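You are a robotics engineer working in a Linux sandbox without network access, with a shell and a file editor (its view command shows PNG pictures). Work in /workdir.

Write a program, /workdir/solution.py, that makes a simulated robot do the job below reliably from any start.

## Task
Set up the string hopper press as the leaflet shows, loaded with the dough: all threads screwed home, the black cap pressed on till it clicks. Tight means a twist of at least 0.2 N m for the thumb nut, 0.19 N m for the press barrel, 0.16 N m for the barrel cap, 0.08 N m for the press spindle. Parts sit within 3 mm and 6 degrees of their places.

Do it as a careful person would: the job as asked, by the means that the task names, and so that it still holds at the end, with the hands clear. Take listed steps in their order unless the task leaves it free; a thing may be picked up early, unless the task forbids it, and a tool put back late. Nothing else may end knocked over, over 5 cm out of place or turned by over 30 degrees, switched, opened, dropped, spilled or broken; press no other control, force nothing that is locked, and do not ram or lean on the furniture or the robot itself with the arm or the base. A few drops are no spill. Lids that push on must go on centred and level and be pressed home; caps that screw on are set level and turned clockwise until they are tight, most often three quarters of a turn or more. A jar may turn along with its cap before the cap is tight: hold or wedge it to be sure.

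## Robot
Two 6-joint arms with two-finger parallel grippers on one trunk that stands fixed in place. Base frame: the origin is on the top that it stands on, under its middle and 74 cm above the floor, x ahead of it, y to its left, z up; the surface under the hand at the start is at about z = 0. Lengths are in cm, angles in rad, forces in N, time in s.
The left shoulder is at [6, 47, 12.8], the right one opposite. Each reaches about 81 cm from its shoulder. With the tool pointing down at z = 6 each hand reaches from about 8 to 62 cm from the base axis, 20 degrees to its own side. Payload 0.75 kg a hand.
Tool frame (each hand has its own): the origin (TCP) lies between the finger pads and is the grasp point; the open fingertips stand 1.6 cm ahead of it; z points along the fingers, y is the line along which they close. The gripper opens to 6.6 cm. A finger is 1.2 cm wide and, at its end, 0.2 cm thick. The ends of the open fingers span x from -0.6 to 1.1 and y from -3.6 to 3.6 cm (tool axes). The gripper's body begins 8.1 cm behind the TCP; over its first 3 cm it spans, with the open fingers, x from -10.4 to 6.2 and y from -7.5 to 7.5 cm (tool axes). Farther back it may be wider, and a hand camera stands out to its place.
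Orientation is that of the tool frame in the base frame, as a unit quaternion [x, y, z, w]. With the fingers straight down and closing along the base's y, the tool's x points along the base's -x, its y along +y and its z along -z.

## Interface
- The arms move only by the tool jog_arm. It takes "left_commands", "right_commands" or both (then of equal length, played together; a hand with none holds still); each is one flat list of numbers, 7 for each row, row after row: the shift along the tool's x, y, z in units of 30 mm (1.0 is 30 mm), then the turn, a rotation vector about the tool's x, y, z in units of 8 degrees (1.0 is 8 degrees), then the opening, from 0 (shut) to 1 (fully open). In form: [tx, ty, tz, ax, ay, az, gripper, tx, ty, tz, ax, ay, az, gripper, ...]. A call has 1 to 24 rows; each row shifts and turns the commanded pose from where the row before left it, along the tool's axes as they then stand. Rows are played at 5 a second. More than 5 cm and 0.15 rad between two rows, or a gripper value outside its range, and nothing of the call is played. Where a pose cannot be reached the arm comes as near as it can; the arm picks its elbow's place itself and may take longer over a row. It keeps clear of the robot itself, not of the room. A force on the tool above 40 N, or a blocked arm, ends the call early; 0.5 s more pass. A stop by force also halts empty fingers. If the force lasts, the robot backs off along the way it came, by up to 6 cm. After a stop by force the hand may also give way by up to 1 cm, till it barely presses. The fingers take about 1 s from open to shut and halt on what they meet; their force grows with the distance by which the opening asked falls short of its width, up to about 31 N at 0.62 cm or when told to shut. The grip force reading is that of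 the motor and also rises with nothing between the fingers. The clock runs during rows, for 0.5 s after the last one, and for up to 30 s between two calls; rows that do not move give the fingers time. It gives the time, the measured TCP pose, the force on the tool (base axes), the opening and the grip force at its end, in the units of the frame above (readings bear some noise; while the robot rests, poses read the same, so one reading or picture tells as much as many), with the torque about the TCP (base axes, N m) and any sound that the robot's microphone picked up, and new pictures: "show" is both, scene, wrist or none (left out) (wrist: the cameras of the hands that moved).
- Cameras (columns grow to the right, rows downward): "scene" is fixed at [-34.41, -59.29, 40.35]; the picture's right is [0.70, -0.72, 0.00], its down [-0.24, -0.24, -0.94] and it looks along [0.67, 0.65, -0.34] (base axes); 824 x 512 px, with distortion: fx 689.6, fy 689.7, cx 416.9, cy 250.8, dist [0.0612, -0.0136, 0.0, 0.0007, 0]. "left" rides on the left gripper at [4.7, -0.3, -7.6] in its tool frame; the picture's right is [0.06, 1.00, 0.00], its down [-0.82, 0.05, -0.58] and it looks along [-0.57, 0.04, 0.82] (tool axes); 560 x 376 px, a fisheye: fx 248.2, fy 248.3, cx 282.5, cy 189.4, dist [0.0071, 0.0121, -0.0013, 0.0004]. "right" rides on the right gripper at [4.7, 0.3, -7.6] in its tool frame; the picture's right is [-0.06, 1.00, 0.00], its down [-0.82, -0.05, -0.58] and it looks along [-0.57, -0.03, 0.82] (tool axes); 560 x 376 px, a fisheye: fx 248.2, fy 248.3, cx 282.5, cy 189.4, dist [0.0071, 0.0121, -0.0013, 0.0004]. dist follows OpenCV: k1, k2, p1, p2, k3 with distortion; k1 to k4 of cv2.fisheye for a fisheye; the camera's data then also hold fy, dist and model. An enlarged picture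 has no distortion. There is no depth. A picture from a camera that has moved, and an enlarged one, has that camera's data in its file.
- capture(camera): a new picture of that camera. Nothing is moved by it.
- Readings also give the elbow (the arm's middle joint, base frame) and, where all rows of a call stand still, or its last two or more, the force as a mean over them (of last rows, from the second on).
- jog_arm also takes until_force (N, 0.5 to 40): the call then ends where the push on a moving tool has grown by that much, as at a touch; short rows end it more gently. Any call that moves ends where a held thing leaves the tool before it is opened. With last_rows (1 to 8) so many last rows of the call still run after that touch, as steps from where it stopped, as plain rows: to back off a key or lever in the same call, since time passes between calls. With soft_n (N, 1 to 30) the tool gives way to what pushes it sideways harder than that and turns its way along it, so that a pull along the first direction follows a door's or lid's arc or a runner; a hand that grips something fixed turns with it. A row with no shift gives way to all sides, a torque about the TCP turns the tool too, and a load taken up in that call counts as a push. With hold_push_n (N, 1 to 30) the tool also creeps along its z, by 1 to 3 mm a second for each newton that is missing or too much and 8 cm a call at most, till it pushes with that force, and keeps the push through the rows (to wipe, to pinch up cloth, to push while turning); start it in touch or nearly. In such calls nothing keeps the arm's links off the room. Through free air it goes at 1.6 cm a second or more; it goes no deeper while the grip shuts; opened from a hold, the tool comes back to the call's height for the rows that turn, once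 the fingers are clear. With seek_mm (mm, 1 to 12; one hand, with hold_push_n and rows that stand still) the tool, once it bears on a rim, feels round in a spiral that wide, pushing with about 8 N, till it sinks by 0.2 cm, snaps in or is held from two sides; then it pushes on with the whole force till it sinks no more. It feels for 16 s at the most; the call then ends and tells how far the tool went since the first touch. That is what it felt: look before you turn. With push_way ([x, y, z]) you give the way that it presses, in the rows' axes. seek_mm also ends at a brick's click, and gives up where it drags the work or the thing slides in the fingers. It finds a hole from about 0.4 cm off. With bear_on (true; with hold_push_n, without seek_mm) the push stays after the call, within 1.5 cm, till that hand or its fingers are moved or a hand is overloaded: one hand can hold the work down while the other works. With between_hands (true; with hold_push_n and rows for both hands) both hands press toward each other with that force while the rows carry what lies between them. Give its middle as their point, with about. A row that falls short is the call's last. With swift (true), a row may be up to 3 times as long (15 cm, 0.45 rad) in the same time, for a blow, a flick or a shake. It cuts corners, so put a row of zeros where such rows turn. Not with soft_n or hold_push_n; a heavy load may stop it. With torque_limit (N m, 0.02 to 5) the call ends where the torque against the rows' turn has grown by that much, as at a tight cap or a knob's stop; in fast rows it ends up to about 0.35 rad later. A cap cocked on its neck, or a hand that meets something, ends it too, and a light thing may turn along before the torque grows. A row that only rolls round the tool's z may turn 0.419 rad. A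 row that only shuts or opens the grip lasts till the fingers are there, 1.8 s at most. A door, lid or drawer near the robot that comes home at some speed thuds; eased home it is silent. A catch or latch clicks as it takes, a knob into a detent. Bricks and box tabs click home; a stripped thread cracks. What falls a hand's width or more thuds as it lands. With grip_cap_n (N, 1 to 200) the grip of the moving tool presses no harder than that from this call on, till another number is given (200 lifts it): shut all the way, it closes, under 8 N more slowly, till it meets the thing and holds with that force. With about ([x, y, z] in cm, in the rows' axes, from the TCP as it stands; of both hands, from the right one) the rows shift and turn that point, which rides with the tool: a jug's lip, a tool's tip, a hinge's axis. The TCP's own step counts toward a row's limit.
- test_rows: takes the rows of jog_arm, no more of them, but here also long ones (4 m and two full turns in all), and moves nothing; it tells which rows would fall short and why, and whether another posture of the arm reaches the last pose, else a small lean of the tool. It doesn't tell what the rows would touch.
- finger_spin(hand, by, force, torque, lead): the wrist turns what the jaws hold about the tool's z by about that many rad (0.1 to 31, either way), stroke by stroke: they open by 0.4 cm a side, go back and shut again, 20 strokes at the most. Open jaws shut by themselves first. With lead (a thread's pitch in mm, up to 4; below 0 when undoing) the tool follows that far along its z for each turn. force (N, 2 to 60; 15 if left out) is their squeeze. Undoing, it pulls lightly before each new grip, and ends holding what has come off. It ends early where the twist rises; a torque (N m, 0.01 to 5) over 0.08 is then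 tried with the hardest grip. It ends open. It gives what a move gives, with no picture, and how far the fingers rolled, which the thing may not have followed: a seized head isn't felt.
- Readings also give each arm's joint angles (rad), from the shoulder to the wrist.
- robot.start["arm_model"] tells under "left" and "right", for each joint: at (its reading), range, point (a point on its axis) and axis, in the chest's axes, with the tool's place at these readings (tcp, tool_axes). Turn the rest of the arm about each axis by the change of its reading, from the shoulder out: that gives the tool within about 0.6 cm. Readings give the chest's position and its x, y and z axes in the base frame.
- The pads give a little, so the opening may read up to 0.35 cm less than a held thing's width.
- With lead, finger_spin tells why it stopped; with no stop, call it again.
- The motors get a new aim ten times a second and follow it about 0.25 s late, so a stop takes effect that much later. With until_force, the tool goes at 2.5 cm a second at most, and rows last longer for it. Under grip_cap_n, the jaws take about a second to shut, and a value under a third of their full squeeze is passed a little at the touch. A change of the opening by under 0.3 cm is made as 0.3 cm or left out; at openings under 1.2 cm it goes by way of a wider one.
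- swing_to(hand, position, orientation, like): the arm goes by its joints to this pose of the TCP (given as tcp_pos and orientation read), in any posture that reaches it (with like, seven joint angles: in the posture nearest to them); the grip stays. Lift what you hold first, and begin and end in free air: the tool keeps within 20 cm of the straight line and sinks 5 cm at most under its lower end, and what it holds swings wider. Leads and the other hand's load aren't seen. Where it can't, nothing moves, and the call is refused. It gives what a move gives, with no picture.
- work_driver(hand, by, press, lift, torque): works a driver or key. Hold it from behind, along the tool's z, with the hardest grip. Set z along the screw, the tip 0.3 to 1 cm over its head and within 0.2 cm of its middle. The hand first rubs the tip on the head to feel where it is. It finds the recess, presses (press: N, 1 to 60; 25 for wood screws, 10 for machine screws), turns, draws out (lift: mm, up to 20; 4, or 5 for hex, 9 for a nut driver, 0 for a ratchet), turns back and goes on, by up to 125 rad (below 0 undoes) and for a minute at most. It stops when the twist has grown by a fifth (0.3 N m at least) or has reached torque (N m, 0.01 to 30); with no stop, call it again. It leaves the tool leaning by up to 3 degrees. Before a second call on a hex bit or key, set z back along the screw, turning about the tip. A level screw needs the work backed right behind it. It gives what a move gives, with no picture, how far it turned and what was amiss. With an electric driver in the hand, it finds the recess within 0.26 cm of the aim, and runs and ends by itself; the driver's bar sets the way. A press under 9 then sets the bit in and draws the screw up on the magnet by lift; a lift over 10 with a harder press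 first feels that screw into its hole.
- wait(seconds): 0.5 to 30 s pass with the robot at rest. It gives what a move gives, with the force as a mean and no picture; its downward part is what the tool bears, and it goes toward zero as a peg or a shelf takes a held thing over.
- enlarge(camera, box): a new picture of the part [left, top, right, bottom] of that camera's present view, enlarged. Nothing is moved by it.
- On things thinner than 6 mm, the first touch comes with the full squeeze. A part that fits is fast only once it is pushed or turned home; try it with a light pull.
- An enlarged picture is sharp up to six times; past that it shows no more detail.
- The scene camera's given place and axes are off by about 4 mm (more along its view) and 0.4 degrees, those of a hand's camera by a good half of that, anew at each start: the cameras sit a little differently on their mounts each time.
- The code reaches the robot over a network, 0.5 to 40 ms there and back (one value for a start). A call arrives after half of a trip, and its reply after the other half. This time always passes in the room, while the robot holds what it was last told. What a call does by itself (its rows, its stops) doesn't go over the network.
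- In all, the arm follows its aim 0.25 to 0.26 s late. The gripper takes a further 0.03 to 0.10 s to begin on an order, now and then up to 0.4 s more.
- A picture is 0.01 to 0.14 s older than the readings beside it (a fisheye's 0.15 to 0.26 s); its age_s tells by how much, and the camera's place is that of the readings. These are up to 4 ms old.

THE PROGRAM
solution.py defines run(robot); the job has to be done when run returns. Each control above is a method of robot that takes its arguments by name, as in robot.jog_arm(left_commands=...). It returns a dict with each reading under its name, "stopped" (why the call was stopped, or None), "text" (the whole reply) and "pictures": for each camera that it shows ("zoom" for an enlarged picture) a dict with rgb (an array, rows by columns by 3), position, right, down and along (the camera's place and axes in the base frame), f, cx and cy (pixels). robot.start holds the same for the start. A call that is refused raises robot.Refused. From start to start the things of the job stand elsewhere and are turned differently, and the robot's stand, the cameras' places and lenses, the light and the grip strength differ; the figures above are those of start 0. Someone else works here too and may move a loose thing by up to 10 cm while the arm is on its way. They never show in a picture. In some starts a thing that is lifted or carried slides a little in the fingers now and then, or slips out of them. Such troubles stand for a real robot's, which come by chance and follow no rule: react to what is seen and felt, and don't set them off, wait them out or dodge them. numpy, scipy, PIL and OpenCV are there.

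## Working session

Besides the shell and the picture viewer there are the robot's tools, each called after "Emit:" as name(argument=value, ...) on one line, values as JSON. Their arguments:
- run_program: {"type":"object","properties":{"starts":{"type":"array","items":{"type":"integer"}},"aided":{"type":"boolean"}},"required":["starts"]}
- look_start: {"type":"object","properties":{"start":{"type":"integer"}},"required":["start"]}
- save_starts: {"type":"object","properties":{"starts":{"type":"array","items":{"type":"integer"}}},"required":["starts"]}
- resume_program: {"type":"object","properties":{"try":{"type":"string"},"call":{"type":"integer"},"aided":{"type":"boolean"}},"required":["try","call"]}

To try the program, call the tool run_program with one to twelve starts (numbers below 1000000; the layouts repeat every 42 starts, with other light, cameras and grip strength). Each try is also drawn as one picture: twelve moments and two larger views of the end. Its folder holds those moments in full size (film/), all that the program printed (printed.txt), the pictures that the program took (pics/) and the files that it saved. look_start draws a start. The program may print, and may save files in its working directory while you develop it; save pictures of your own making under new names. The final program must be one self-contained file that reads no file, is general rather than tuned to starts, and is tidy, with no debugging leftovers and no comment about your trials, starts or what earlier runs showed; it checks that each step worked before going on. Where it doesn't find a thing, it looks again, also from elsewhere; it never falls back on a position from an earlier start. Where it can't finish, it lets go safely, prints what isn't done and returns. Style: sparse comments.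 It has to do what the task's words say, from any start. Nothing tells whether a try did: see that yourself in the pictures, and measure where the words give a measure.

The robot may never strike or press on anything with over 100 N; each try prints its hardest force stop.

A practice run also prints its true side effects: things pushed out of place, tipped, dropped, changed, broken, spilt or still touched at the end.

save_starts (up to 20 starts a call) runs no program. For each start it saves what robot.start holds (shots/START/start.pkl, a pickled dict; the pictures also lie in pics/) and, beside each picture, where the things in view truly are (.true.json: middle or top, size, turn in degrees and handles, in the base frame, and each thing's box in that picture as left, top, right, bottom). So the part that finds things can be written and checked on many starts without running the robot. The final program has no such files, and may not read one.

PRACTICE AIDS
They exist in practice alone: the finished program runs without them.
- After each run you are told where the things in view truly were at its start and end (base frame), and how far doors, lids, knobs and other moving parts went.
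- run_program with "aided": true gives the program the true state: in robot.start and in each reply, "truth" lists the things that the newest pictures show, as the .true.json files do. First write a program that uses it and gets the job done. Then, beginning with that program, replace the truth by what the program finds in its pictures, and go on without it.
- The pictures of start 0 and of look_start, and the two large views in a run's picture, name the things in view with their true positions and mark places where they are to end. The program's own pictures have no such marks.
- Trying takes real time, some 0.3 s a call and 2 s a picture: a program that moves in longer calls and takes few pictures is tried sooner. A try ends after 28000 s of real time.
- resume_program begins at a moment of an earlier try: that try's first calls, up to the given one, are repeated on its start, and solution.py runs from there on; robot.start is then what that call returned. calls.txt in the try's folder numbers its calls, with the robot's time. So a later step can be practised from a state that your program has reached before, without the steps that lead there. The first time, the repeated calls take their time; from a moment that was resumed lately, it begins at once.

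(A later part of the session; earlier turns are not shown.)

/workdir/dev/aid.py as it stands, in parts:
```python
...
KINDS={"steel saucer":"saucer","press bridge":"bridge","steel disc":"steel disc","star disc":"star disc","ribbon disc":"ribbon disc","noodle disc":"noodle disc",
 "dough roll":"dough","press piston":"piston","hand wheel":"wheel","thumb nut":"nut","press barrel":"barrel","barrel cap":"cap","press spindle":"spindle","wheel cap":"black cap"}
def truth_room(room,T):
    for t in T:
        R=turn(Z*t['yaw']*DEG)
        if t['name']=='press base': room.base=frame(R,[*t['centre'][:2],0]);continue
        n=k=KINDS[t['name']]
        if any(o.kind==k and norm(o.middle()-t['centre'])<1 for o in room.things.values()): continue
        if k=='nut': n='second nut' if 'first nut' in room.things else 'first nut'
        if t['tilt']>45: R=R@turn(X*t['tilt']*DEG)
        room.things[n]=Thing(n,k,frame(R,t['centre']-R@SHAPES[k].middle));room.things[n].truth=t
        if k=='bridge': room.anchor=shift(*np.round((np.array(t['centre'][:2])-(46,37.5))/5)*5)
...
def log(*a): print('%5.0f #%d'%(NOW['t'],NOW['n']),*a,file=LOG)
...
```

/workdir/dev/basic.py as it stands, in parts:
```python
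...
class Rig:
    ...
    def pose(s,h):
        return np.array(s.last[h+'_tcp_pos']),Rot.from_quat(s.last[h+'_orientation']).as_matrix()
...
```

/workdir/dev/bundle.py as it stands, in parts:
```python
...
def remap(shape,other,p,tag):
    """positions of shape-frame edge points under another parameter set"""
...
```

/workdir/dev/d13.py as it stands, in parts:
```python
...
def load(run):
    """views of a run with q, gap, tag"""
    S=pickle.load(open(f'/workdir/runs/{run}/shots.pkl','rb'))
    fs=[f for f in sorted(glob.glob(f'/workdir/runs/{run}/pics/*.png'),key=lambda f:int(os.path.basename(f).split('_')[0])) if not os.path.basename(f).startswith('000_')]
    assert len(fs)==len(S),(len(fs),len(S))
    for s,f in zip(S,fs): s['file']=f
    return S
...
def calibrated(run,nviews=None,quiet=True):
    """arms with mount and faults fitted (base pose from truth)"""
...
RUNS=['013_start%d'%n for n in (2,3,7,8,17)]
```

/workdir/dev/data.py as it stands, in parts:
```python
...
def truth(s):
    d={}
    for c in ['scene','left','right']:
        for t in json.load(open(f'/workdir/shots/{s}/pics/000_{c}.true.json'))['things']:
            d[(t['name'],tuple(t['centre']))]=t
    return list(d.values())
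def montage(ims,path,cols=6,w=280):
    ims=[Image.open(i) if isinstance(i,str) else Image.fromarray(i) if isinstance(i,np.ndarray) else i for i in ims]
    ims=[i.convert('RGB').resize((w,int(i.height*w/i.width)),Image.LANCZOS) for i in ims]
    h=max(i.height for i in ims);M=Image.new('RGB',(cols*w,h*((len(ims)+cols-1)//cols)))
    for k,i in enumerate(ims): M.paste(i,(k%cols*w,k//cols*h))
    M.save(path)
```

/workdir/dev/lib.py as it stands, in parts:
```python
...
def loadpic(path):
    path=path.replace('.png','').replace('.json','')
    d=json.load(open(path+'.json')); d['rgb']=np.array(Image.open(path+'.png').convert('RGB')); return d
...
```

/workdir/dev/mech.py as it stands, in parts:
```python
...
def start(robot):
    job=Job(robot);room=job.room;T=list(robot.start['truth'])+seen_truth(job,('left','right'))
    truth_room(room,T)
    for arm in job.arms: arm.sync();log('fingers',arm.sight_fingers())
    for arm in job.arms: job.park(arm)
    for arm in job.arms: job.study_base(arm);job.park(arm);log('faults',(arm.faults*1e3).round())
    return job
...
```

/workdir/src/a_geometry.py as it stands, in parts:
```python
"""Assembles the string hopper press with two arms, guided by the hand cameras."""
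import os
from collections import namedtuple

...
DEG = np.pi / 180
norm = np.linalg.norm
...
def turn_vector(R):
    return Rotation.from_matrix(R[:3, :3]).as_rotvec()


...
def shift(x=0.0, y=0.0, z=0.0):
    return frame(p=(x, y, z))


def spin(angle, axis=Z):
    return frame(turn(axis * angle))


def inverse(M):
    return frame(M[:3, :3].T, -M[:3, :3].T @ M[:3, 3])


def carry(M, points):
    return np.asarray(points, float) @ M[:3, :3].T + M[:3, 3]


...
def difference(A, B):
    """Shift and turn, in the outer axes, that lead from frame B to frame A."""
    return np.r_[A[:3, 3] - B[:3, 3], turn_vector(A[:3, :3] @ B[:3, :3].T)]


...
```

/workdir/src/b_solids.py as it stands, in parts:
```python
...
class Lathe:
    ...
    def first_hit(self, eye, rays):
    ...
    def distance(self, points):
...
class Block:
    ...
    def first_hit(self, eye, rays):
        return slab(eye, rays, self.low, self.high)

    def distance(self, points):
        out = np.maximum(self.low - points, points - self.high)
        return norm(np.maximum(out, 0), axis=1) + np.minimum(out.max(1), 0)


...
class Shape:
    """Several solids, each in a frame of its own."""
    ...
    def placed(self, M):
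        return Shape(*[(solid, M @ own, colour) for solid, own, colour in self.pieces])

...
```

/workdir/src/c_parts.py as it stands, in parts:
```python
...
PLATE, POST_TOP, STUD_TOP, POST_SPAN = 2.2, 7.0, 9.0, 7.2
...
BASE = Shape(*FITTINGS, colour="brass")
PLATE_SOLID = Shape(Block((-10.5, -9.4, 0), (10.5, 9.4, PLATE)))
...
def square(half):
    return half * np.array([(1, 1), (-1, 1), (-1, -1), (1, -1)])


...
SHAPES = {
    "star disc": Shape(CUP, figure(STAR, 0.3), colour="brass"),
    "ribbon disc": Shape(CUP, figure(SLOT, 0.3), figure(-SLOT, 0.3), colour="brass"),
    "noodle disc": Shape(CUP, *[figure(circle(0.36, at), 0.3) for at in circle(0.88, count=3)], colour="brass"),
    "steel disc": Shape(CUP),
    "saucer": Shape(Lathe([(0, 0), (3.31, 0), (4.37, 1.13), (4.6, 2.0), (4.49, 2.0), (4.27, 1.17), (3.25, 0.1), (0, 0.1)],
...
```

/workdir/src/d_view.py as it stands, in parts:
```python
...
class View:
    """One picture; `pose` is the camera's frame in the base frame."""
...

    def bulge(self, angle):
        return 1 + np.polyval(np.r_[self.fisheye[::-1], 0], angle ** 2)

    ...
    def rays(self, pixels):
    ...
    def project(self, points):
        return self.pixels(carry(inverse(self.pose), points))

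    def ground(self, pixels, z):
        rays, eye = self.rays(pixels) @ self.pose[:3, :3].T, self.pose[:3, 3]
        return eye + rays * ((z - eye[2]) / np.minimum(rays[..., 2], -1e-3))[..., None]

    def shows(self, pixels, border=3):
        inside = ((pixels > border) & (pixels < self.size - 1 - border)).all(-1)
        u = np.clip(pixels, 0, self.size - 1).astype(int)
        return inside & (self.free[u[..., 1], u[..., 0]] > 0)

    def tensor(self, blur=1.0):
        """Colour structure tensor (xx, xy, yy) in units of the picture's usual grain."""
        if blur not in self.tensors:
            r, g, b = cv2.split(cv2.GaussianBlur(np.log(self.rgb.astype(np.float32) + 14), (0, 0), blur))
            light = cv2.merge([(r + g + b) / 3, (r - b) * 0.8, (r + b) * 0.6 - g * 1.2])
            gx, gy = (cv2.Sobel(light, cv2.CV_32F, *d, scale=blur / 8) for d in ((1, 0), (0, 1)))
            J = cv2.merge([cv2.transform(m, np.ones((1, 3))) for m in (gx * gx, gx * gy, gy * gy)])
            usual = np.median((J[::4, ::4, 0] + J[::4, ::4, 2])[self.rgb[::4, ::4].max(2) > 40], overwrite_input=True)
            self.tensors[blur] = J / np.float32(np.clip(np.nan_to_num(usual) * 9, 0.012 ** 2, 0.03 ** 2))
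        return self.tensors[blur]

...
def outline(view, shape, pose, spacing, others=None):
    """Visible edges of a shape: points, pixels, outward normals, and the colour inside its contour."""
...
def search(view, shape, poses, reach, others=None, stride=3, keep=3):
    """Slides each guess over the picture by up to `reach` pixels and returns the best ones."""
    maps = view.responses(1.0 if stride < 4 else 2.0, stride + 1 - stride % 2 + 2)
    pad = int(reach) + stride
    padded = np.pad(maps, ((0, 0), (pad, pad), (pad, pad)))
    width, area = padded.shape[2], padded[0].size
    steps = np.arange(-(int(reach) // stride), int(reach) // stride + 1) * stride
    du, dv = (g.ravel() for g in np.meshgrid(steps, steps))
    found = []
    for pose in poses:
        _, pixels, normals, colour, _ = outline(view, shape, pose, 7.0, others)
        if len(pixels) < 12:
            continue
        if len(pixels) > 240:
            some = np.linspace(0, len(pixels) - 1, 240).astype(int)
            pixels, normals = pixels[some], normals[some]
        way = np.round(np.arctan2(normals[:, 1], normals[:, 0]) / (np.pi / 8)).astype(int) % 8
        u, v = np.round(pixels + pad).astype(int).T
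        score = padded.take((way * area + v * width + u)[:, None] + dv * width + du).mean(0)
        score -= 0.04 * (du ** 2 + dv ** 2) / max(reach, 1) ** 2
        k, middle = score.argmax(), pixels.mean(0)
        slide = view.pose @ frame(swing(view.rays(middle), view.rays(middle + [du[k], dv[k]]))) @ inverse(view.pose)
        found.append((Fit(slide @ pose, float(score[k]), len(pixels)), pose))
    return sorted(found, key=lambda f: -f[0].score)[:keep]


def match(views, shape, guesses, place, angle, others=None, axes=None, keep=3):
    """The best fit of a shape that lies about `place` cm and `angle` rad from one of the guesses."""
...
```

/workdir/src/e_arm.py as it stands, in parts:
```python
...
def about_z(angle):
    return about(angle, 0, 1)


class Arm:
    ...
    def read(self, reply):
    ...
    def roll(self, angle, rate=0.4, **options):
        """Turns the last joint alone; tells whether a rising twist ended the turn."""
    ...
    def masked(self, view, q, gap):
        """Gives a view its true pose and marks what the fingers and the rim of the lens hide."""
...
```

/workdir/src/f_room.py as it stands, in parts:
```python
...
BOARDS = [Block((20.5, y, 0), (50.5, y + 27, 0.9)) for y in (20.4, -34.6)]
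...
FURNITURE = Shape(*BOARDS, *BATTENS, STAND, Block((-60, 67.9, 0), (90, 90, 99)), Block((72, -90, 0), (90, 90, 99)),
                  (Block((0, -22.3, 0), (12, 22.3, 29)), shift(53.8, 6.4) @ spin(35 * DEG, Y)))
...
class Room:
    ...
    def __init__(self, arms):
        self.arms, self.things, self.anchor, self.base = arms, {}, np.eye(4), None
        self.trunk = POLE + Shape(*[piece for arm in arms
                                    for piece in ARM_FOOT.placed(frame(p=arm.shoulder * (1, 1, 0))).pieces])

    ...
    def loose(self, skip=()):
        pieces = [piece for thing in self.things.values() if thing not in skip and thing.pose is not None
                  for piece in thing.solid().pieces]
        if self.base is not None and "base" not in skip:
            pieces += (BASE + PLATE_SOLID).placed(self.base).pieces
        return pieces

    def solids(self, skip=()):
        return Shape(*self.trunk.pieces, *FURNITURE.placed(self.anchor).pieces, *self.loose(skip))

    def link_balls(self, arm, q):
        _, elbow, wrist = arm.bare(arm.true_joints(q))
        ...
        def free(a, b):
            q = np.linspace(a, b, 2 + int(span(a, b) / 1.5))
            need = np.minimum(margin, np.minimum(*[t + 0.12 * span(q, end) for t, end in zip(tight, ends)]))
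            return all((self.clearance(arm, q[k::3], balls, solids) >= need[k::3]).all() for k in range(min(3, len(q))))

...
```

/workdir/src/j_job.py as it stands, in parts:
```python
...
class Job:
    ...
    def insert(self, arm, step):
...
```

View /tmp/m.png

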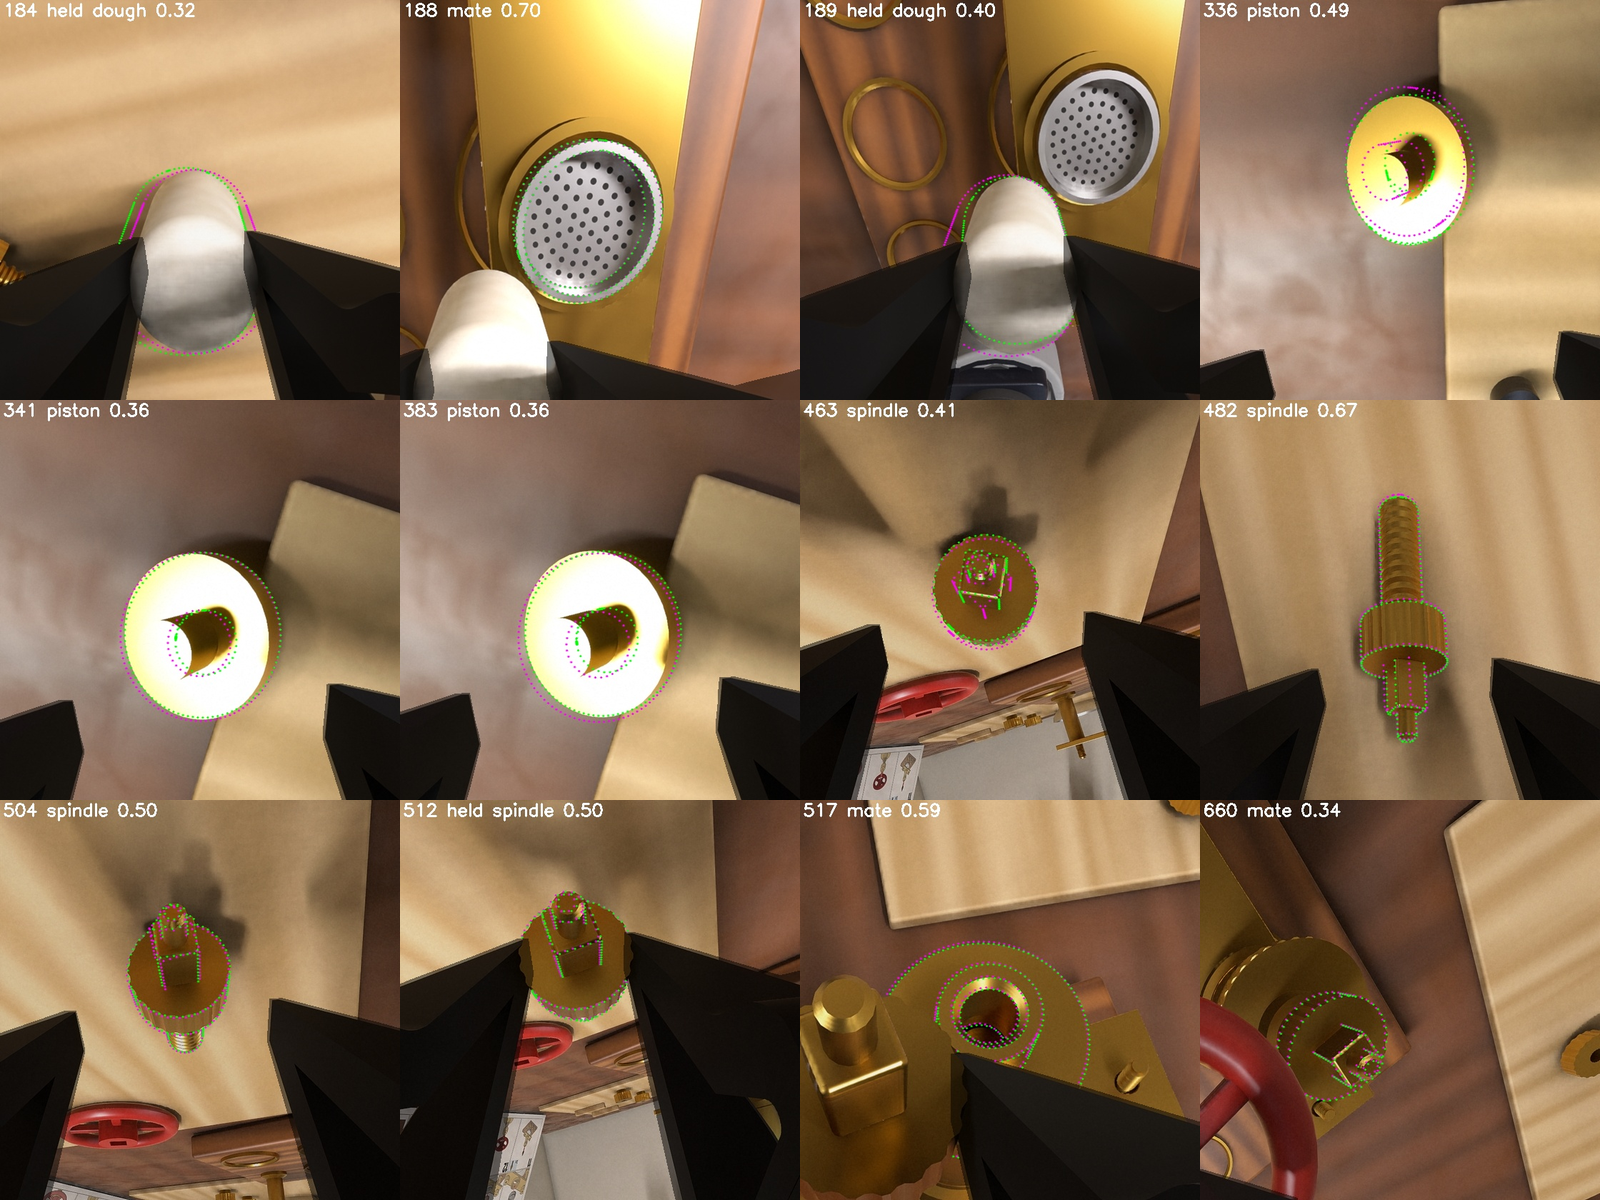

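```bash
cd /workdir
cat dev/m_data.py dev/d13.py dev/data.py | cut -c1-220; ls runs/013_start2 | head -20; ls runs/013_start2/pics | wc -l; python - <<'E'
import pickle,numpy as np
for n in range(20):
    s=pickle.load(open(f'/workdir/shots/{n}/start.pkl','rb'));p=s['pictures']['scene'];print(n,np.round(p['position']),np.round(p['along'],2),round(p['f']),p['rgb'].shape[:2],np.round(s['left_tcp_pos']),np.round(s['right_tcp_pos']))
E
```

```text
def run(robot):
    arms=[];arms+=[Arm(robot,h,arms) for h in('left','right')];room=Room(arms)
    T=list(robot.start['truth'])
    for c in ('left','right'): T+=robot.capture(camera=c)['truth'];SHOTS.append(dict(tag='first',hand=c,q=arms[c=='right'].q.copy(),gap=6.6,zoom=False))
    truth_room(room,T);pickle.dump(T,open('truth.pkl','wb'))
    rng=np.random.default_rng(int(abs(T[0]['centre'][0])*100))
    def park(arm):
        q,ok=arm.solve(frame(downward(np.pi),(40,arm.side*41,27)));room.travel(arm,q)
    def go(arm,q):
        if q is None: return False
        try: room.travel(arm,q);arm.rest(1);return True
        except Trouble as e: print(arm.hand,e);return False
    for arm in arms:
        arm.sync()
        for gap in (6.6,3.0,0.0):
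            arm.grip(gap,rows=2)
            snap(arm,'finger')
            for s in ((-1,1) if gap>4 else (0,)):
                snap(arm,'finger',carry(arm.tool(),[(0.3,s*gap/2,1.6),(2,s*(gap/2+1),-3),(0,s*gap/2,-2)]+([(2,gap/2+1,-3),(2,-gap/2-1,-3)] if s==0 else [])))
        arm.grip(6.6)
    for arm in arms:
        park(arms[arm.hand=='left'])
        mid=carry(room.base,(0,0,3));done=0
        for k in range(60):
            d=rng.uniform(8,24);want=downward(rng.uniform(0,6.3),rng.choice([0,0,15,30,45])*DEG,rng.uniform(0,6.3))
            q=vantage(room,arm,mid,(4.7-d*rng.uniform(0,.3),rng.uniform(-3,3),d),(0,15,30,45),lambda M:6*norm(M[:,:3,:3]-want,axis=(1,2)),3)
            if go(arm,q):
                snap(arm,'base');done+=1
                if done==14: break
        for n,t in room.things.items():
            p=t.middle()
            if (p[1]>room.anchor[1,3]+5)!=(arm.side>0): continue
            for lean in (0,35,60):
                want=downward(rng.uniform(0,6.3),lean*DEG,rng.uniform(0,6.3));d=4+t.shape.radius*1.1
                liking=lambda M:3*norm(M[:,:3,:3]-want,axis=(1,2))+6*abs(np.arccos(np.clip(unit(carry_many(M,(4.7,0,-7.6))-p)[:,2],-1,1))-max(lean,10)*DEG)
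                if go(arm,vantage(room,arm,p,(2.5,0,d),(0,15,30,45,60),liking,2.5)):
                    snap(arm,n)
                    r=t.shape.radius*.8+1.3
                    snap(arm,n,p+r*np.r_[np.eye(3),-np.eye(3)])
    print('done',len(SHOTS))
def carry_many(M,p): return M[:,:3,:3]@np.array(p)+M[:,:3,3]
from fake import *
exec(open('/workdir/dev/aid.py').read())
def load(run):
    """views of a run with q, gap, tag"""
    S=pickle.load(open(f'/workdir/runs/{run}/shots.pkl','rb'))
    fs=[f for f in sorted(glob.glob(f'/workdir/runs/{run}/pics/*.png'),key=lambda f:int(os.path.basename(f).split('_')[0])) if not os.path.basename(f).startswith('000_')]
    assert len(fs)==len(S),(len(fs),len(S))
    for s,f in zip(S,fs): s['file']=f
    return S
def view(s):
    v=View(loadpic(s['file']));v.q,v.gap=s['q'],s['gap'];return v
def setup(run):
    n=int(run.split('start')[1]);r,arms,room=rig(n);truth_room(room,r.start['truth']);return dict(left=arms[0],right=arms[1]),room,load(run)
def calibrated(run,nviews=None,quiet=True):
    """arms with mount and faults fitted (base pose from truth)"""
    A,room,S=setup(run);arms=list(A.values());cache=f'/tmp/cal_{run}.pkl'
    if os.path.exists(cache) and nviews is None:
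        for h,(m,f) in pickle.load(open(cache,'rb')).items(): A[h].bracket,A[h].faults=m,f
        return A,room,S
    for h,a in A.items():
        fs=iter([s for s in S if s['tag']=='finger' and s['hand']==h][:3]);m0=a.mount
        a.picture=lambda *x,**k:view(next(fs));a.grip=lambda *x,**k:None
        ok=a.sight_fingers();del a.picture,a.grip
        if not quiet: print(run,h,ok,difference(inverse(m0)@a.mount,np.eye(4))*[1,1,1,1e3,1e3,1e3])
    si=Sightings(arms);cnt=dict(left=0,right=0)
    for r in pickle.load(open('/tmp/pnp13.pkl','rb'))[run]:
        cnt[r['hand']]+=1
        if nviews and cnt[r['hand']]>nviews: continue
        a=A[r['hand']];v=a.masked(view(S[r['i']]),r['q'],6.6);P=v.pose@r['rel']
        si.add(v,refine([v],BASE,P,belief(P,3,.15),2))
    B=si.solve();B=si.solve()
    if not quiet: print('  base error',difference(B,room.base)*[1,1,1,57,57,57],*[(a.faults*1e3).round() for a in arms])
    if nviews is None: pickle.dump({h:(a.bracket,a.faults) for h,a in A.items()},open(cache,'wb'))
    return A,room,S
RUNS=['013_start%d'%n for n in (2,3,7,8,17)]
import pickle,glob,os,sys,json,numpy as np
from geo import *
from PIL import Image,ImageDraw
def pics(run):
    L=pickle.load(open(f'{run}/log.pkl','rb'))
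    fs=sorted(glob.glob(f'{run}/pics/*.png'))
    fs=[f for f in fs if not os.path.basename(f).startswith('000_')]
    es=[e for e in L if e['reply'].get('pictures')]
    assert len(fs)==len(es),(len(fs),len(es))
    return [(e.get('tag'),e['args'].get('camera'),f,e) for e,f in zip(es,fs)]
def truth(s):
    d={}
    for c in ['scene','left','right']:
        for t in json.load(open(f'/workdir/shots/{s}/pics/000_{c}.true.json'))['things']:
            d[(t['name'],tuple(t['centre']))]=t
    return list(d.values())
def montage(ims,path,cols=6,w=280):
    ims=[Image.open(i) if isinstance(i,str) else Image.fromarray(i) if isinstance(i,np.ndarray) else i for i in ims]
    ims=[i.convert('RGB').resize((w,int(i.height*w/i.width)),Image.LANCZOS) for i in ims]
    h=max(i.height for i in ims);M=Image.new('RGB',(cols*w,h*((len(ims)+cols-1)//cols)))
    for k,i in enumerate(ims): M.paste(i,(k%cols*w,k//cols*h))
    M.save(path)
calls.txt
film
film.png
pics
printed.txt
shots.pkl
solution.py
truth.pkl
274
0 [-34. -59.  40.] [ 0.67  0.65 -0.34] 690 (512, 824) [29.  6. 27.] [ 34. -24.  22.]
1 [  9.   8. 111.] [ 0.22 -0.09 -0.97] 569 (512, 824) [40. 47. 29.] [ 30. -30.  30.]
2 [ -43. -105.   64.] [ 0.55  0.74 -0.39] 690 (512, 824) [33. 13. 22.] [ 36. -21.  22.]
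3 [  8.   0. 110.] [ 0.18 -0.04 -0.98] 626 (512, 824) [29.  0. 22.] [ 31. -28.  32.]
4 [ -37. -112.   49.] [ 0.53  0.79 -0.3 ] 690 (512, 824) [35.  5. 22.] [ 27. -23.  32.]
5 [  8. -88.  47.] [ 0.31  0.83 -0.46] 667 (512, 824) [29. -0. 22.] [ 29. -30.  33.]
6 [ -4. -88.  37.] [ 0.39  0.87 -0.29] 672 (512, 824) [40. 47. 20.] [ 31. -43.  33.]
7 [ -27. -145.   71.] [ 0.35  0.87 -0.34] 690 (512, 824) [34. 10. 22.] [ 32. -27.  28.]
8 [  9. -86.  43.] [ 0.16  0.92 -0.37] 642 (512, 824) [35.  7. 22.] [ 35. -23.  22.]
9 [-40. -63.  35.] [ 0.69  0.69 -0.21] 690 (512, 824) [35.  6. 22.] [ 32. -16.  22.]
10 [-14.   0. 144.] [ 0.3  -0.06 -0.95] 690 (512, 824) [29.  1. 22.] [ 27. -40.  32.]
11 [-36. -58.  54.] [ 0.67  0.58 -0.47] 690 (512, 824) [35.  7. 22.] [ 29. -21.  30.]
12 [-43. -96.  67.] [ 0.54  0.73 -0.41] 690 (512, 824) [33. 12. 26.] [ 36. -21.  22.]
13 [ -4. -88.  54.] [ 0.39  0.77 -0.51] 690 (512, 824) [40. 47. 26.] [ 32. -43.  26.]
14 [ -18. -142.   84.] [ 0.33  0.83 -0.45] 690 (512, 824) [34. 11. 22.] [ 32. -16.  25.]
15 [-36. -67.  50.] [ 0.63  0.65 -0.43] 690 (512, 824) [29.  2. 22.] [ 31. -28.  29.]
16 [  0. -87.  46.] [ 0.34  0.86 -0.38] 669 (512, 824) [29. -1. 22.] [ 31. -28.  34.]
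17 [  5. -91.  44.] [ 0.22  0.9  -0.38] 618 (512, 824) [40. 47. 20.] [ 28. -31.  35.]
18 [-41. -59.  51.] [ 0.67  0.61 -0.43] 661 (512, 824) [35.  6. 22.] [ 34. -24.  26.]
19 [  6. -89.  43.] [ 0.29  0.88 -0.37] 627 (512, 824) [29.  0. 22.] [ 31. -31.  25.]
```

```bash
cd /workdir && cat > /tmp/t2.py <<'E'
import sys;sys.path.insert(0,'/workdir/dev')
from lib import *
ims=[]
for n,c in ((0,'right'),(3,'right'),(5,'right'),(9,'right'),(11,'right'),(14,'right'),(16,'right'),(18,'right'),(6,'left')):
    p=pickle.load(open(f'/workdir/shots/{n}/start.pkl','rb'))['pictures'][c];im=p['rgb'][:210]
    r,g,b=cv2.split(cv2.GaussianBlur(np.log(im.astype(np.float32)+10),(0,0),.8))
    f=np.dstack([(r-g)*220+20,(g-b)*200+20,(g-2.5)*60])
    ims.append(np.vstack([im,np.clip(f,0,255).astype(np.uint8)]))
montage(ims,'/tmp/m.png',3,560)
print(loadpic(sorted(glob.glob('/workdir/runs/013_start2/pics/*zoom*.png'))[20])['rgb'].shape)
E
python /tmp/t2.py
```

```text
(560, 560, 3)
```

View /tmp/m.png

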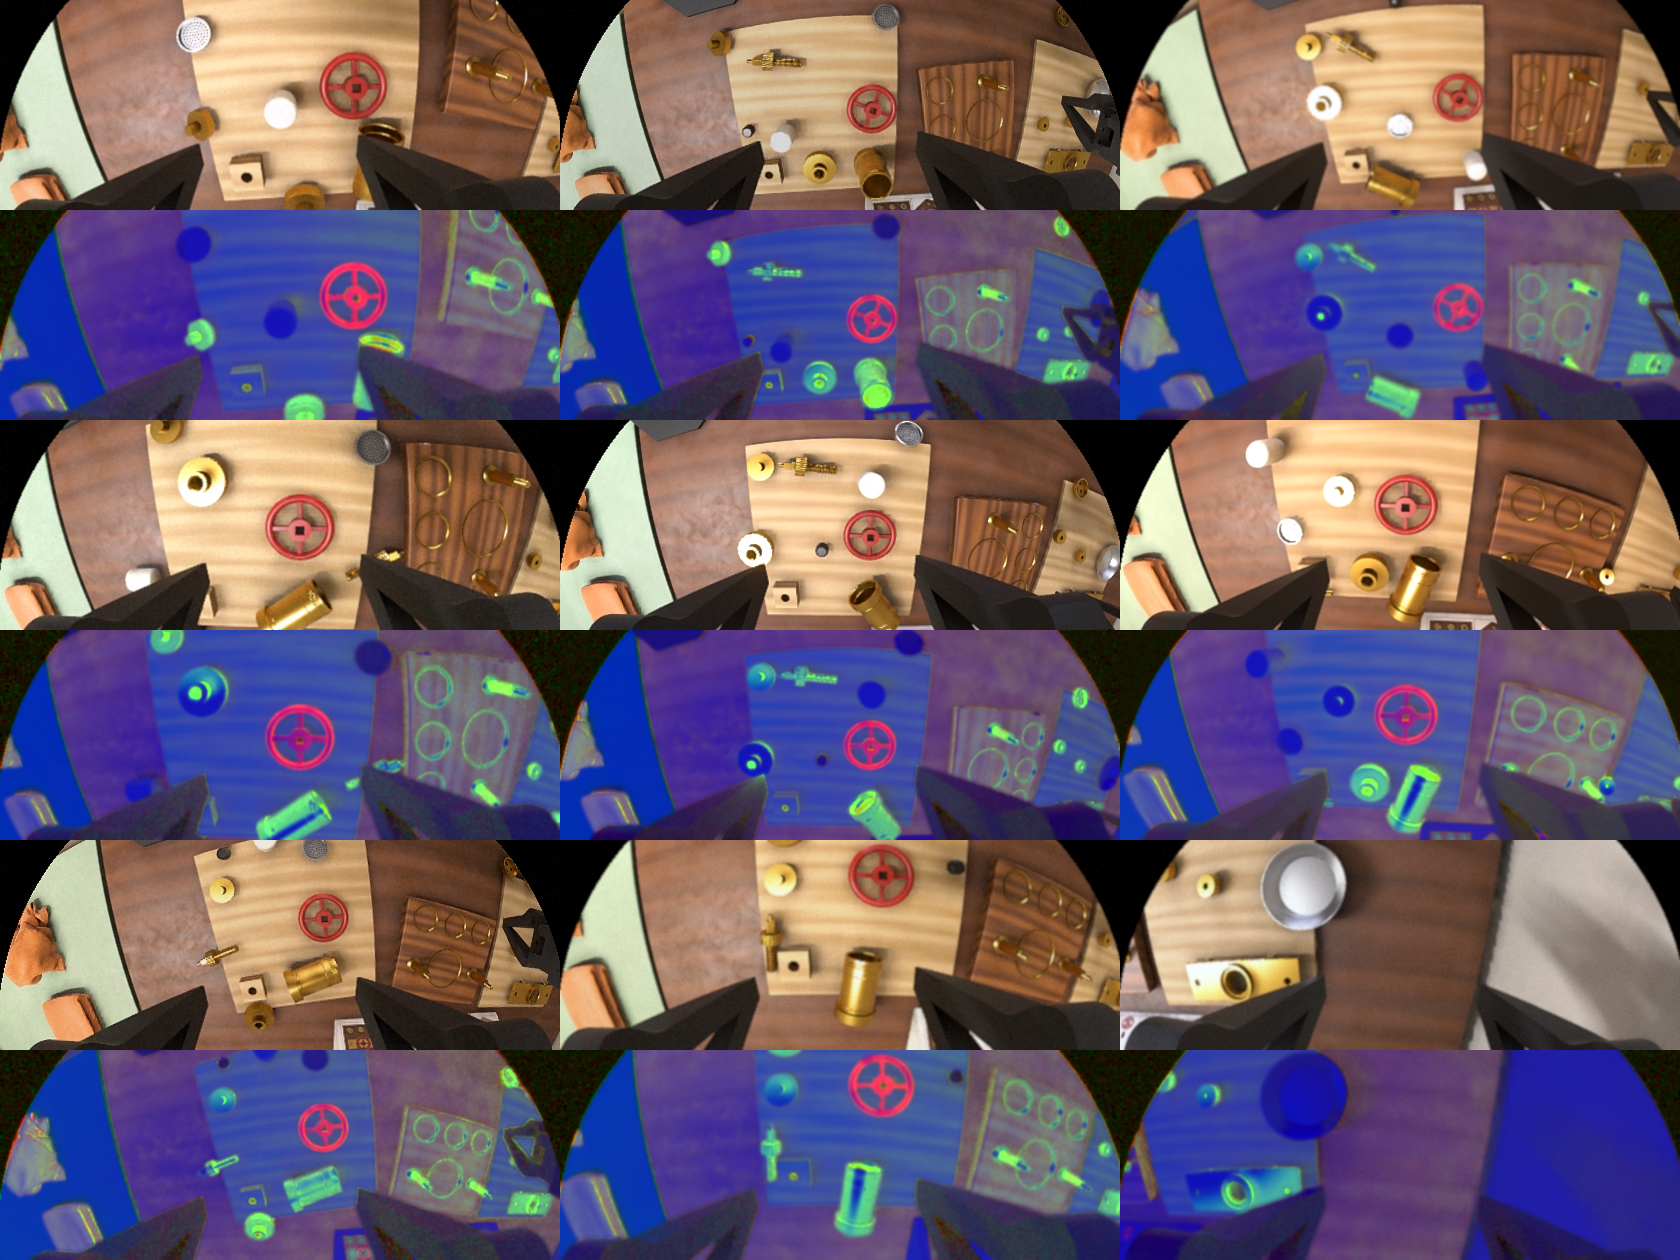

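```bash
cd /workdir && cat > /tmp/t3.py <<'E'
import sys;sys.path.insert(0,'/workdir/dev')
from lib import *
import collections
R=collections.defaultdict(list)
for n in range(20):
    T=truth(n);b=[t for t in T if t['name']=='press bridge']
    if not b: print('no bridge',n);continue
    a=np.round((np.array(b[0]['centre'][:2])-(46,37.5))/5)*5
    for t in T: R[t['name']].append([*(np.array(t['centre'][:2])-a),t['tilt']])
for k,v in R.items():
    v=np.array(v);print(k,len(v),v[:,:2].min(0),v[:,:2].max(0),sorted(int(x) for x in v[:,2] if x>2))
t=time.time();v=View(loadpic(sorted(glob.glob('/workdir/runs/013_start2/pics/*zoom*.png'))[20]))
for k in ('cap','spindle','wheel','bridge'):
    P=v.pose@shift(0,0,20)@spin(1,X);t=time.time()
    for i in range(100): outline(v,SHAPES[k],P,20.)
    print(k,(time.time()-t)*10,'ms')
E
python /tmp/t3.py
```

```text
press base 20 [29.8  5.5] [41.2  7.7] []
steel saucer 20 [28.7 39.5] [36.5 48.9] [13, 14, 15, 16, 16]
press bridge 20 [45.9 36.1] [46.  37.5] []
steel disc 20 [ 19.5 -35.3] [39.3 -8.7] [19, 20, 20, 22, 28]
star disc 20 [ 4.6 19. ] [25.5 47.1] [19, 19, 23, 25]
ribbon disc 20 [ 6.5 21.5] [27.6 46.5] [17]
noodle disc 20 [ 3.9 20.4] [28.9 43.7] [15, 17]
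dough roll 20 [ 15.9 -39.5] [46.8 -4.9] [56, 89, 90, 90, 90]
press piston 20 [ 21.7 -36.3] [49.6 -8.1] [19, 19, 26, 29, 29]
hand wheel 20 [ 20.3 -29. ] [ 47.1 -11.7] [15]
thumb nut 40 [24.2 -2.7] [48.6 49. ] [10, 50, 52, 90]
press barrel 20 [ 38.2 -28.7] [50.2  2.4] [90, 90, 90, 94, 94, 94, 94, 94, 94, 94, 94, 94, 94, 94, 94]
barrel cap 20 [ 20.6 -36.3] [ 51.8 -13.1] [14, 14, 14, 17, 18]
press spindle 20 [ 13.3 -45.7] [49.2 -6.8] [68, 68, 75, 80, 80, 80, 80, 80, 80, 80, 80, 80, 81, 81, 81, 81, 81, 81, 94, 96]
wheel cap 20 [ 15.6 -35.7] [51.5 -7.5] [33, 34, 34, 86, 90]
cap 0.42984724044799805 ms
spindle 0.7458686828613281 ms
wheel 1.15264892578125 ms
bridge 0.6843805313110352 ms
```

```bash
cd /workdir && python - <<'E'
p='src/d_view.py';s=open(p).read()
s=s.replace('''    def bulge(self, angle):''','''    def reduced(self, factor):
        if factor not in self.tensors:
            small = self.tensors[factor] = copy.copy(self)
            small.size, small.f, small.centre = self.size // factor, self.f / factor, (self.centre + 0.5) / factor - 0.5
            small.rgb, small.free = (cv2.resize(m[:small.size[1] * factor, :small.size[0] * factor], small.size,
                                                interpolation=cv2.INTER_AREA) for m in (self.rgb, self.free))
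            small.tensors = {}
        return self.tensors[factor]

    def bulge(self, angle):''')
s=s.replace('''    def tensor(self, blur=1.0):''','''    def rays_out(self, pixels):
        return self.rays(pixels) @ self.pose[:3, :3].T

    def light(self, blur):
        """The logarithms of red, green and blue."""
        if ("light", blur) not in self.tensors:
            self.tensors["light", blur] = cv2.split(cv2.GaussianBlur(np.log(self.rgb.astype(np.float32) + 14), (0, 0), blur))
        return self.tensors["light", blur]

    def sample(self, picture, points):
        """A picture's values at a grid of points, and where they are seen."""
        pixels = self.project(points).astype(np.float32)
        return cv2.remap(picture, pixels, None, cv2.INTER_LINEAR), self.shows(pixels)

    def tensor(self, blur=1.0):''')
s=s.replace('''            r, g, b = cv2.split(cv2.GaussianBlur(np.log(self.rgb.astype(np.float32) + 14), (0, 0), blur))
            light''','''            r, g, b = self.light(blur)
            light''')
s=s.replace('''            r, g, b = cv2.split(cv2.GaussianBlur(np.log(self.rgb.astype(np.float32) + 14), (0, 0), blur))
            self.tensors[colour''','''            r, g, b = self.light(blur)
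            self.tensors[colour''')
s=s.replace('''        rays, eye = self.rays(pixels) @ self.pose[:3, :3].T, self.pose[:3, 3]''','''        rays, eye = self.rays_out(pixels), self.pose[:3, 3]''')
s=s.replace('''        score -= 0.04 * (du ** 2 + dv ** 2) / max(reach, 1) ** 2''','''        score = score * len(u) / (len(u) + 10) - 0.04 * (du ** 2 + dv ** 2) / max(reach, 1) ** 2''')
open(p,'w').write(s)
p='src/a_geometry.py';s=open(p).read()
s=s.replace('import os\n','import copy\nimport os\n')
open(p,'w').write(s)
p='src/f_room.py';s=open(p).read()
s=s.replace('''        self.arms, self.things, self.anchor, self.base = arms, {}, np.eye(4), None
''','''        self.arms, self.things, self.anchor, self.base = arms, {}, shift(-5, -10), None
        self.unseen = [Block((0, -60, 0), (58, 60, 10))]
''')
s=s.replace('''*FURNITURE.placed(self.anchor).pieces, *self.loose(skip))

    def link''','''*FURNITURE.placed(self.anchor).pieces, *self.loose(skip), *self.unseen)

    def link''')
open(p,'w').write(s)
p='dev/aid.py';s=open(p).read()
s=s.replace("def truth_room(room,T):\n","def truth_room(room,T):\n    room.unseen=[]\n")
s=s.replace("        n=k=KINDS[t['name']]","        if t['name'] not in KINDS: continue\n        n=k=KINDS[t['name']]")
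open(p,'w').write(s)
E
cat > src/g_spot.py <<'E'


# ---------------------------------------------------------------- finding things

Patch = namedtuple("Patch", "wide pixels place colours")
WORK_AREA = Block((-3, -54, -9), (62, 65, 9))


def find_boards(views):
    """Where the two pale boards lie, to which the rest of the furniture belongs."""
    grid = np.mgrid[0:68:0.4, -60:68:0.4, 0.8:1].transpose(1, 2, 3, 0)[:, :, 0]
    slopes = np.zeros(grid.shape[:2] + (2,))
    for view in views:
        light, seen = view.sample(view.light(1.0)[1], grid)
        light[~seen | (norm(grid - view.pose[:3, 3], axis=2) > 2.5 * view.pose[2, 3])] = np.nan
        slopes += np.nan_to_num(np.clip(np.dstack(np.gradient(light)), -0.25, 0.25))
    slopes = cv2.GaussianBlur(slopes, (0, 0), 1.0)
    shifts, best = np.mgrid[-35:25, -45:35].reshape(2, -1).T, (-np.inf, None)
    rims = [np.linspace(square(1), np.roll(square(1), -1, 0), 21, axis=1) * (b.high - b.low)[:2] / 2
            + (b.high + b.low)[:2] / 2 for b in BOARDS]
    points, inward = np.concatenate(rims).reshape(-1, 2), np.tile(np.repeat([(0, -1), (1, 0), (0, 1), (-1, 0)], 21, 0), (2, 1))
    for yaw in np.arange(-8, 8.1, 1) * DEG:
        R = about_z(yaw)[:2, :2]
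        cells = np.round((points @ R.T - grid[0, 0, :2]) / 0.4).astype(int) + shifts[:, None]
        cells = np.clip(cells, 0, np.array(grid.shape[:2]) - 1)
        score = (slopes[cells[..., 0], cells[..., 1]] * (inward @ R.T)).sum((1, 2)) * (1 - abs(yaw))
        if score.max() > best[0]:
            best = score.max(), shift(*shifts[score.argmax()] * 0.4) @ spin(yaw)
    return best[1]


def find_base(view, near, reach):
    """The best fit of the base's rings and posts within some cm of a place."""
    steps = np.linspace(-reach, reach, int(reach / 3) + 2)
    guesses = [shift(near[0] + x, near[1] + y) @ spin(yaw) for x in steps for y in steps for yaw in np.arange(40) * np.pi / 20]
    return match([view], BASE, guesses, 1.4, 0.1, keep=10)


def floor_height(room, points):
    """The height of the wood under some points, and which wood it is: table, board or base."""
    flat = np.reshape(points, (-1, 3)) * (1, 1, 0) + 0.45 * Z
    local = carry(inverse(room.anchor), flat)
    wood = 1 * np.any([board.distance(local) < 0 for board in BOARDS], 0)
    wood[PLATE_SOLID.distance(carry(inverse(room.base), flat)) < 0] = 2
    return np.array([0, 0.9, PLATE])[wood], wood


def strangeness(room, view, known):
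    """How far each pixel's hue is from that of the woods round it; zero where nothing is sought."""
    r, g, b = view.light(0.8)
    hue, pixels = cv2.merge([r - g, g - b]), np.indices(r.shape)[::-1].reshape(2, -1).T
    ground, eye = view.ground(pixels, 0.9), view.pose[:3, 3]
    sought = (view.free.ravel() > 0) & (norm(ground - eye, axis=1) < 1.9 * eye[2])
    sought &= WORK_AREA.distance(carry(inverse(room.anchor), ground)) < 0
    sought[sought] = known.first_hit(eye, ground[sought] - eye) > 1.1
    sought = cv2.erode(sought.reshape(r.shape).astype(np.uint8), np.ones((5, 5), np.uint8)) > 0
    wood, far = floor_height(room, ground)[1].reshape(r.shape), np.full(r.shape, 9.0)
    for k in range(3):
        own = sought & (wood == k)
        if own.sum() > 300:
            woody = own & (hue[..., 0] > 0.06) & (hue[..., 0] < 0.65) & (hue[..., 1] < 0.8)
            usual = np.median(hue[woody if woody.any() else own], 0)
            for _ in range(3):
                weight = np.float32(own * np.exp(-(norm(hue - usual, axis=2) / 0.1) ** 2))[..., None]
                total = cv2.blur(cv2.blur(np.dstack([hue * weight, weight]), (41, 41)), (41, 41))
                usual = (total[..., :2] + 0.01 * usual) / (total[..., 2:] + 0.01)
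            near = cv2.dilate(np.uint8(wood == k), np.ones((25, 25), np.uint8)) > 0
            far = np.where(near, np.minimum(far, norm(hue - usual, axis=2) / (0.3 + norm(usual, axis=2))), far)
    return np.where(sought & (far < 9), far, 0)


def patches(room, view, known):
    """Patches of a wide view that are neither wood nor anything known."""
    strange = strangeness(room, view, known)
    mask = cv2.morphologyEx(np.uint8(strange > 0.2), cv2.MORPH_OPEN, np.ones((3, 3), np.uint8))
    mask = cv2.morphologyEx(mask, cv2.MORPH_CLOSE, cv2.getStructuringElement(cv2.MORPH_ELLIPSE, (5, 5)))
    view.strange, (r, g, b), found = mask, view.light(0.8), []
    count, labels = cv2.connectedComponents(mask)
    for k in range(1, count):
        own = labels == k
        pixels = np.argwhere(own)[:, ::-1]
        place = view.ground(pixels.mean(0), 2.0)
        area = len(pixels) * (norm(place - view.pose[:3, 3]) / view.f[0]) ** 2
        if area > 1.2 and (strange[own] > 0.27).mean() * area > 0.6:
            warm, yellow = (r - g)[own], (g - b)[own]
            shares = {"brass": (yellow > 0.55) & (warm < 0.6), "red": warm > 0.65, "plain": (warm < 0.2) & (yellow < 0.22)}
            found.append(Patch(view, pixels, place, {name: share.mean() * area for name, share in shares.items()}))
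    return found
E
git status 2>/dev/null | head -1; cat > /tmp/t4.py <<'E'
import sys;sys.path.insert(0,'/workdir/dev')
from d13 import *
ims=[]
for run in RUNS:
    A,room,S=calibrated(run)
    V=[A[s['hand']].masked(view(s),s['q'],s['gap']) for s in S if s['tag']=='base']
    t=time.time();M=find_boards(V[:6]+V[14:20]);print(run,room.anchor[:2,3],M[:2,3],turn_vector(M)[2]/DEG,round(time.time()-t,1),end=' ')
    v=max(V,key=lambda v:v.pose[2,3]);t=time.time();f=find_base(v,(35,2),12);print('h',v.pose[2,3].round(),round(f.score,2),f.count,difference(f.pose,room.base).round(2),round(time.time()-t,1))
    W=[A[s['hand']].masked(view(s),s['q'],s['gap']) for s in S if not s['zoom'] and s['tag'] not in('finger','first')]
    W=sorted(W,key=lambda v:-v.pose[2,3])
    for v in (W[0],W[9],W[18]):
        known=Shape(*room.trunk.pieces,*Shape(*FURNITURE.pieces[5:]).placed(room.anchor).pieces,*BASE.placed(room.base).pieces)
        t=time.time();P=patches(room,v,known);im=v.rgb.copy()
        for p in P:
            m=np.zeros(im.shape[:2],np.uint8);m[p.pixels[:,1],p.pixels[:,0]]=1
            cv2.drawContours(im,cv2.findContours(m,cv2.RETR_LIST,cv2.CHAIN_APPROX_NONE)[0],-1,(0,255,255),1)
        ims.append(im[:250])
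print(time.time()-t);montage(ims,'/tmp/m.png',3,560)
E
ls /tmp/pnp13.pkl /tmp/cal_*; python /tmp/t4.py
```

```text
/tmp/cal_013_start17.pkl
/tmp/cal_013_start2.pkl
/tmp/cal_013_start3.pkl
/tmp/cal_013_start7.pkl
/tmp/cal_013_start8.pkl
/tmp/pnp13.pkl
013_start2 [0. 0.] [ 0.  -0.8] 0.9999999999999998 0.4 h 34.0 0.53 316 [-0.45  0.64  0.23  0.02 -0.02  0.02] 3.8
013_start3 [  0. -10.] [  0.4 -10.4] 0.0 0.3 h 32.0 0.59 346 [ 0.41 -0.31 -0.1  -0.   -0.   -0.  ] 4.0
013_start7 [-0. -0.] [ 0.4 -2. ] 0.0 0.3 h 32.0 0.52 372 [ 0.05  0.63  0.15 -0.01  0.01 -0.  ] 3.7
013_start8 [0. 0.] [ 0.  -0.8] 0.0 0.3 h 34.0 0.65 115 [-11.92  -0.17  -0.14   0.03   0.02  -3.13] 3.8
013_start17 [  0. -10.] [  0.4 -10. ] 0.0 0.4 h 34.0 0.6 337 [ 0.4  -0.13 -0.09 -0.    0.    0.  ] 4.3
0.2851986885070801
```

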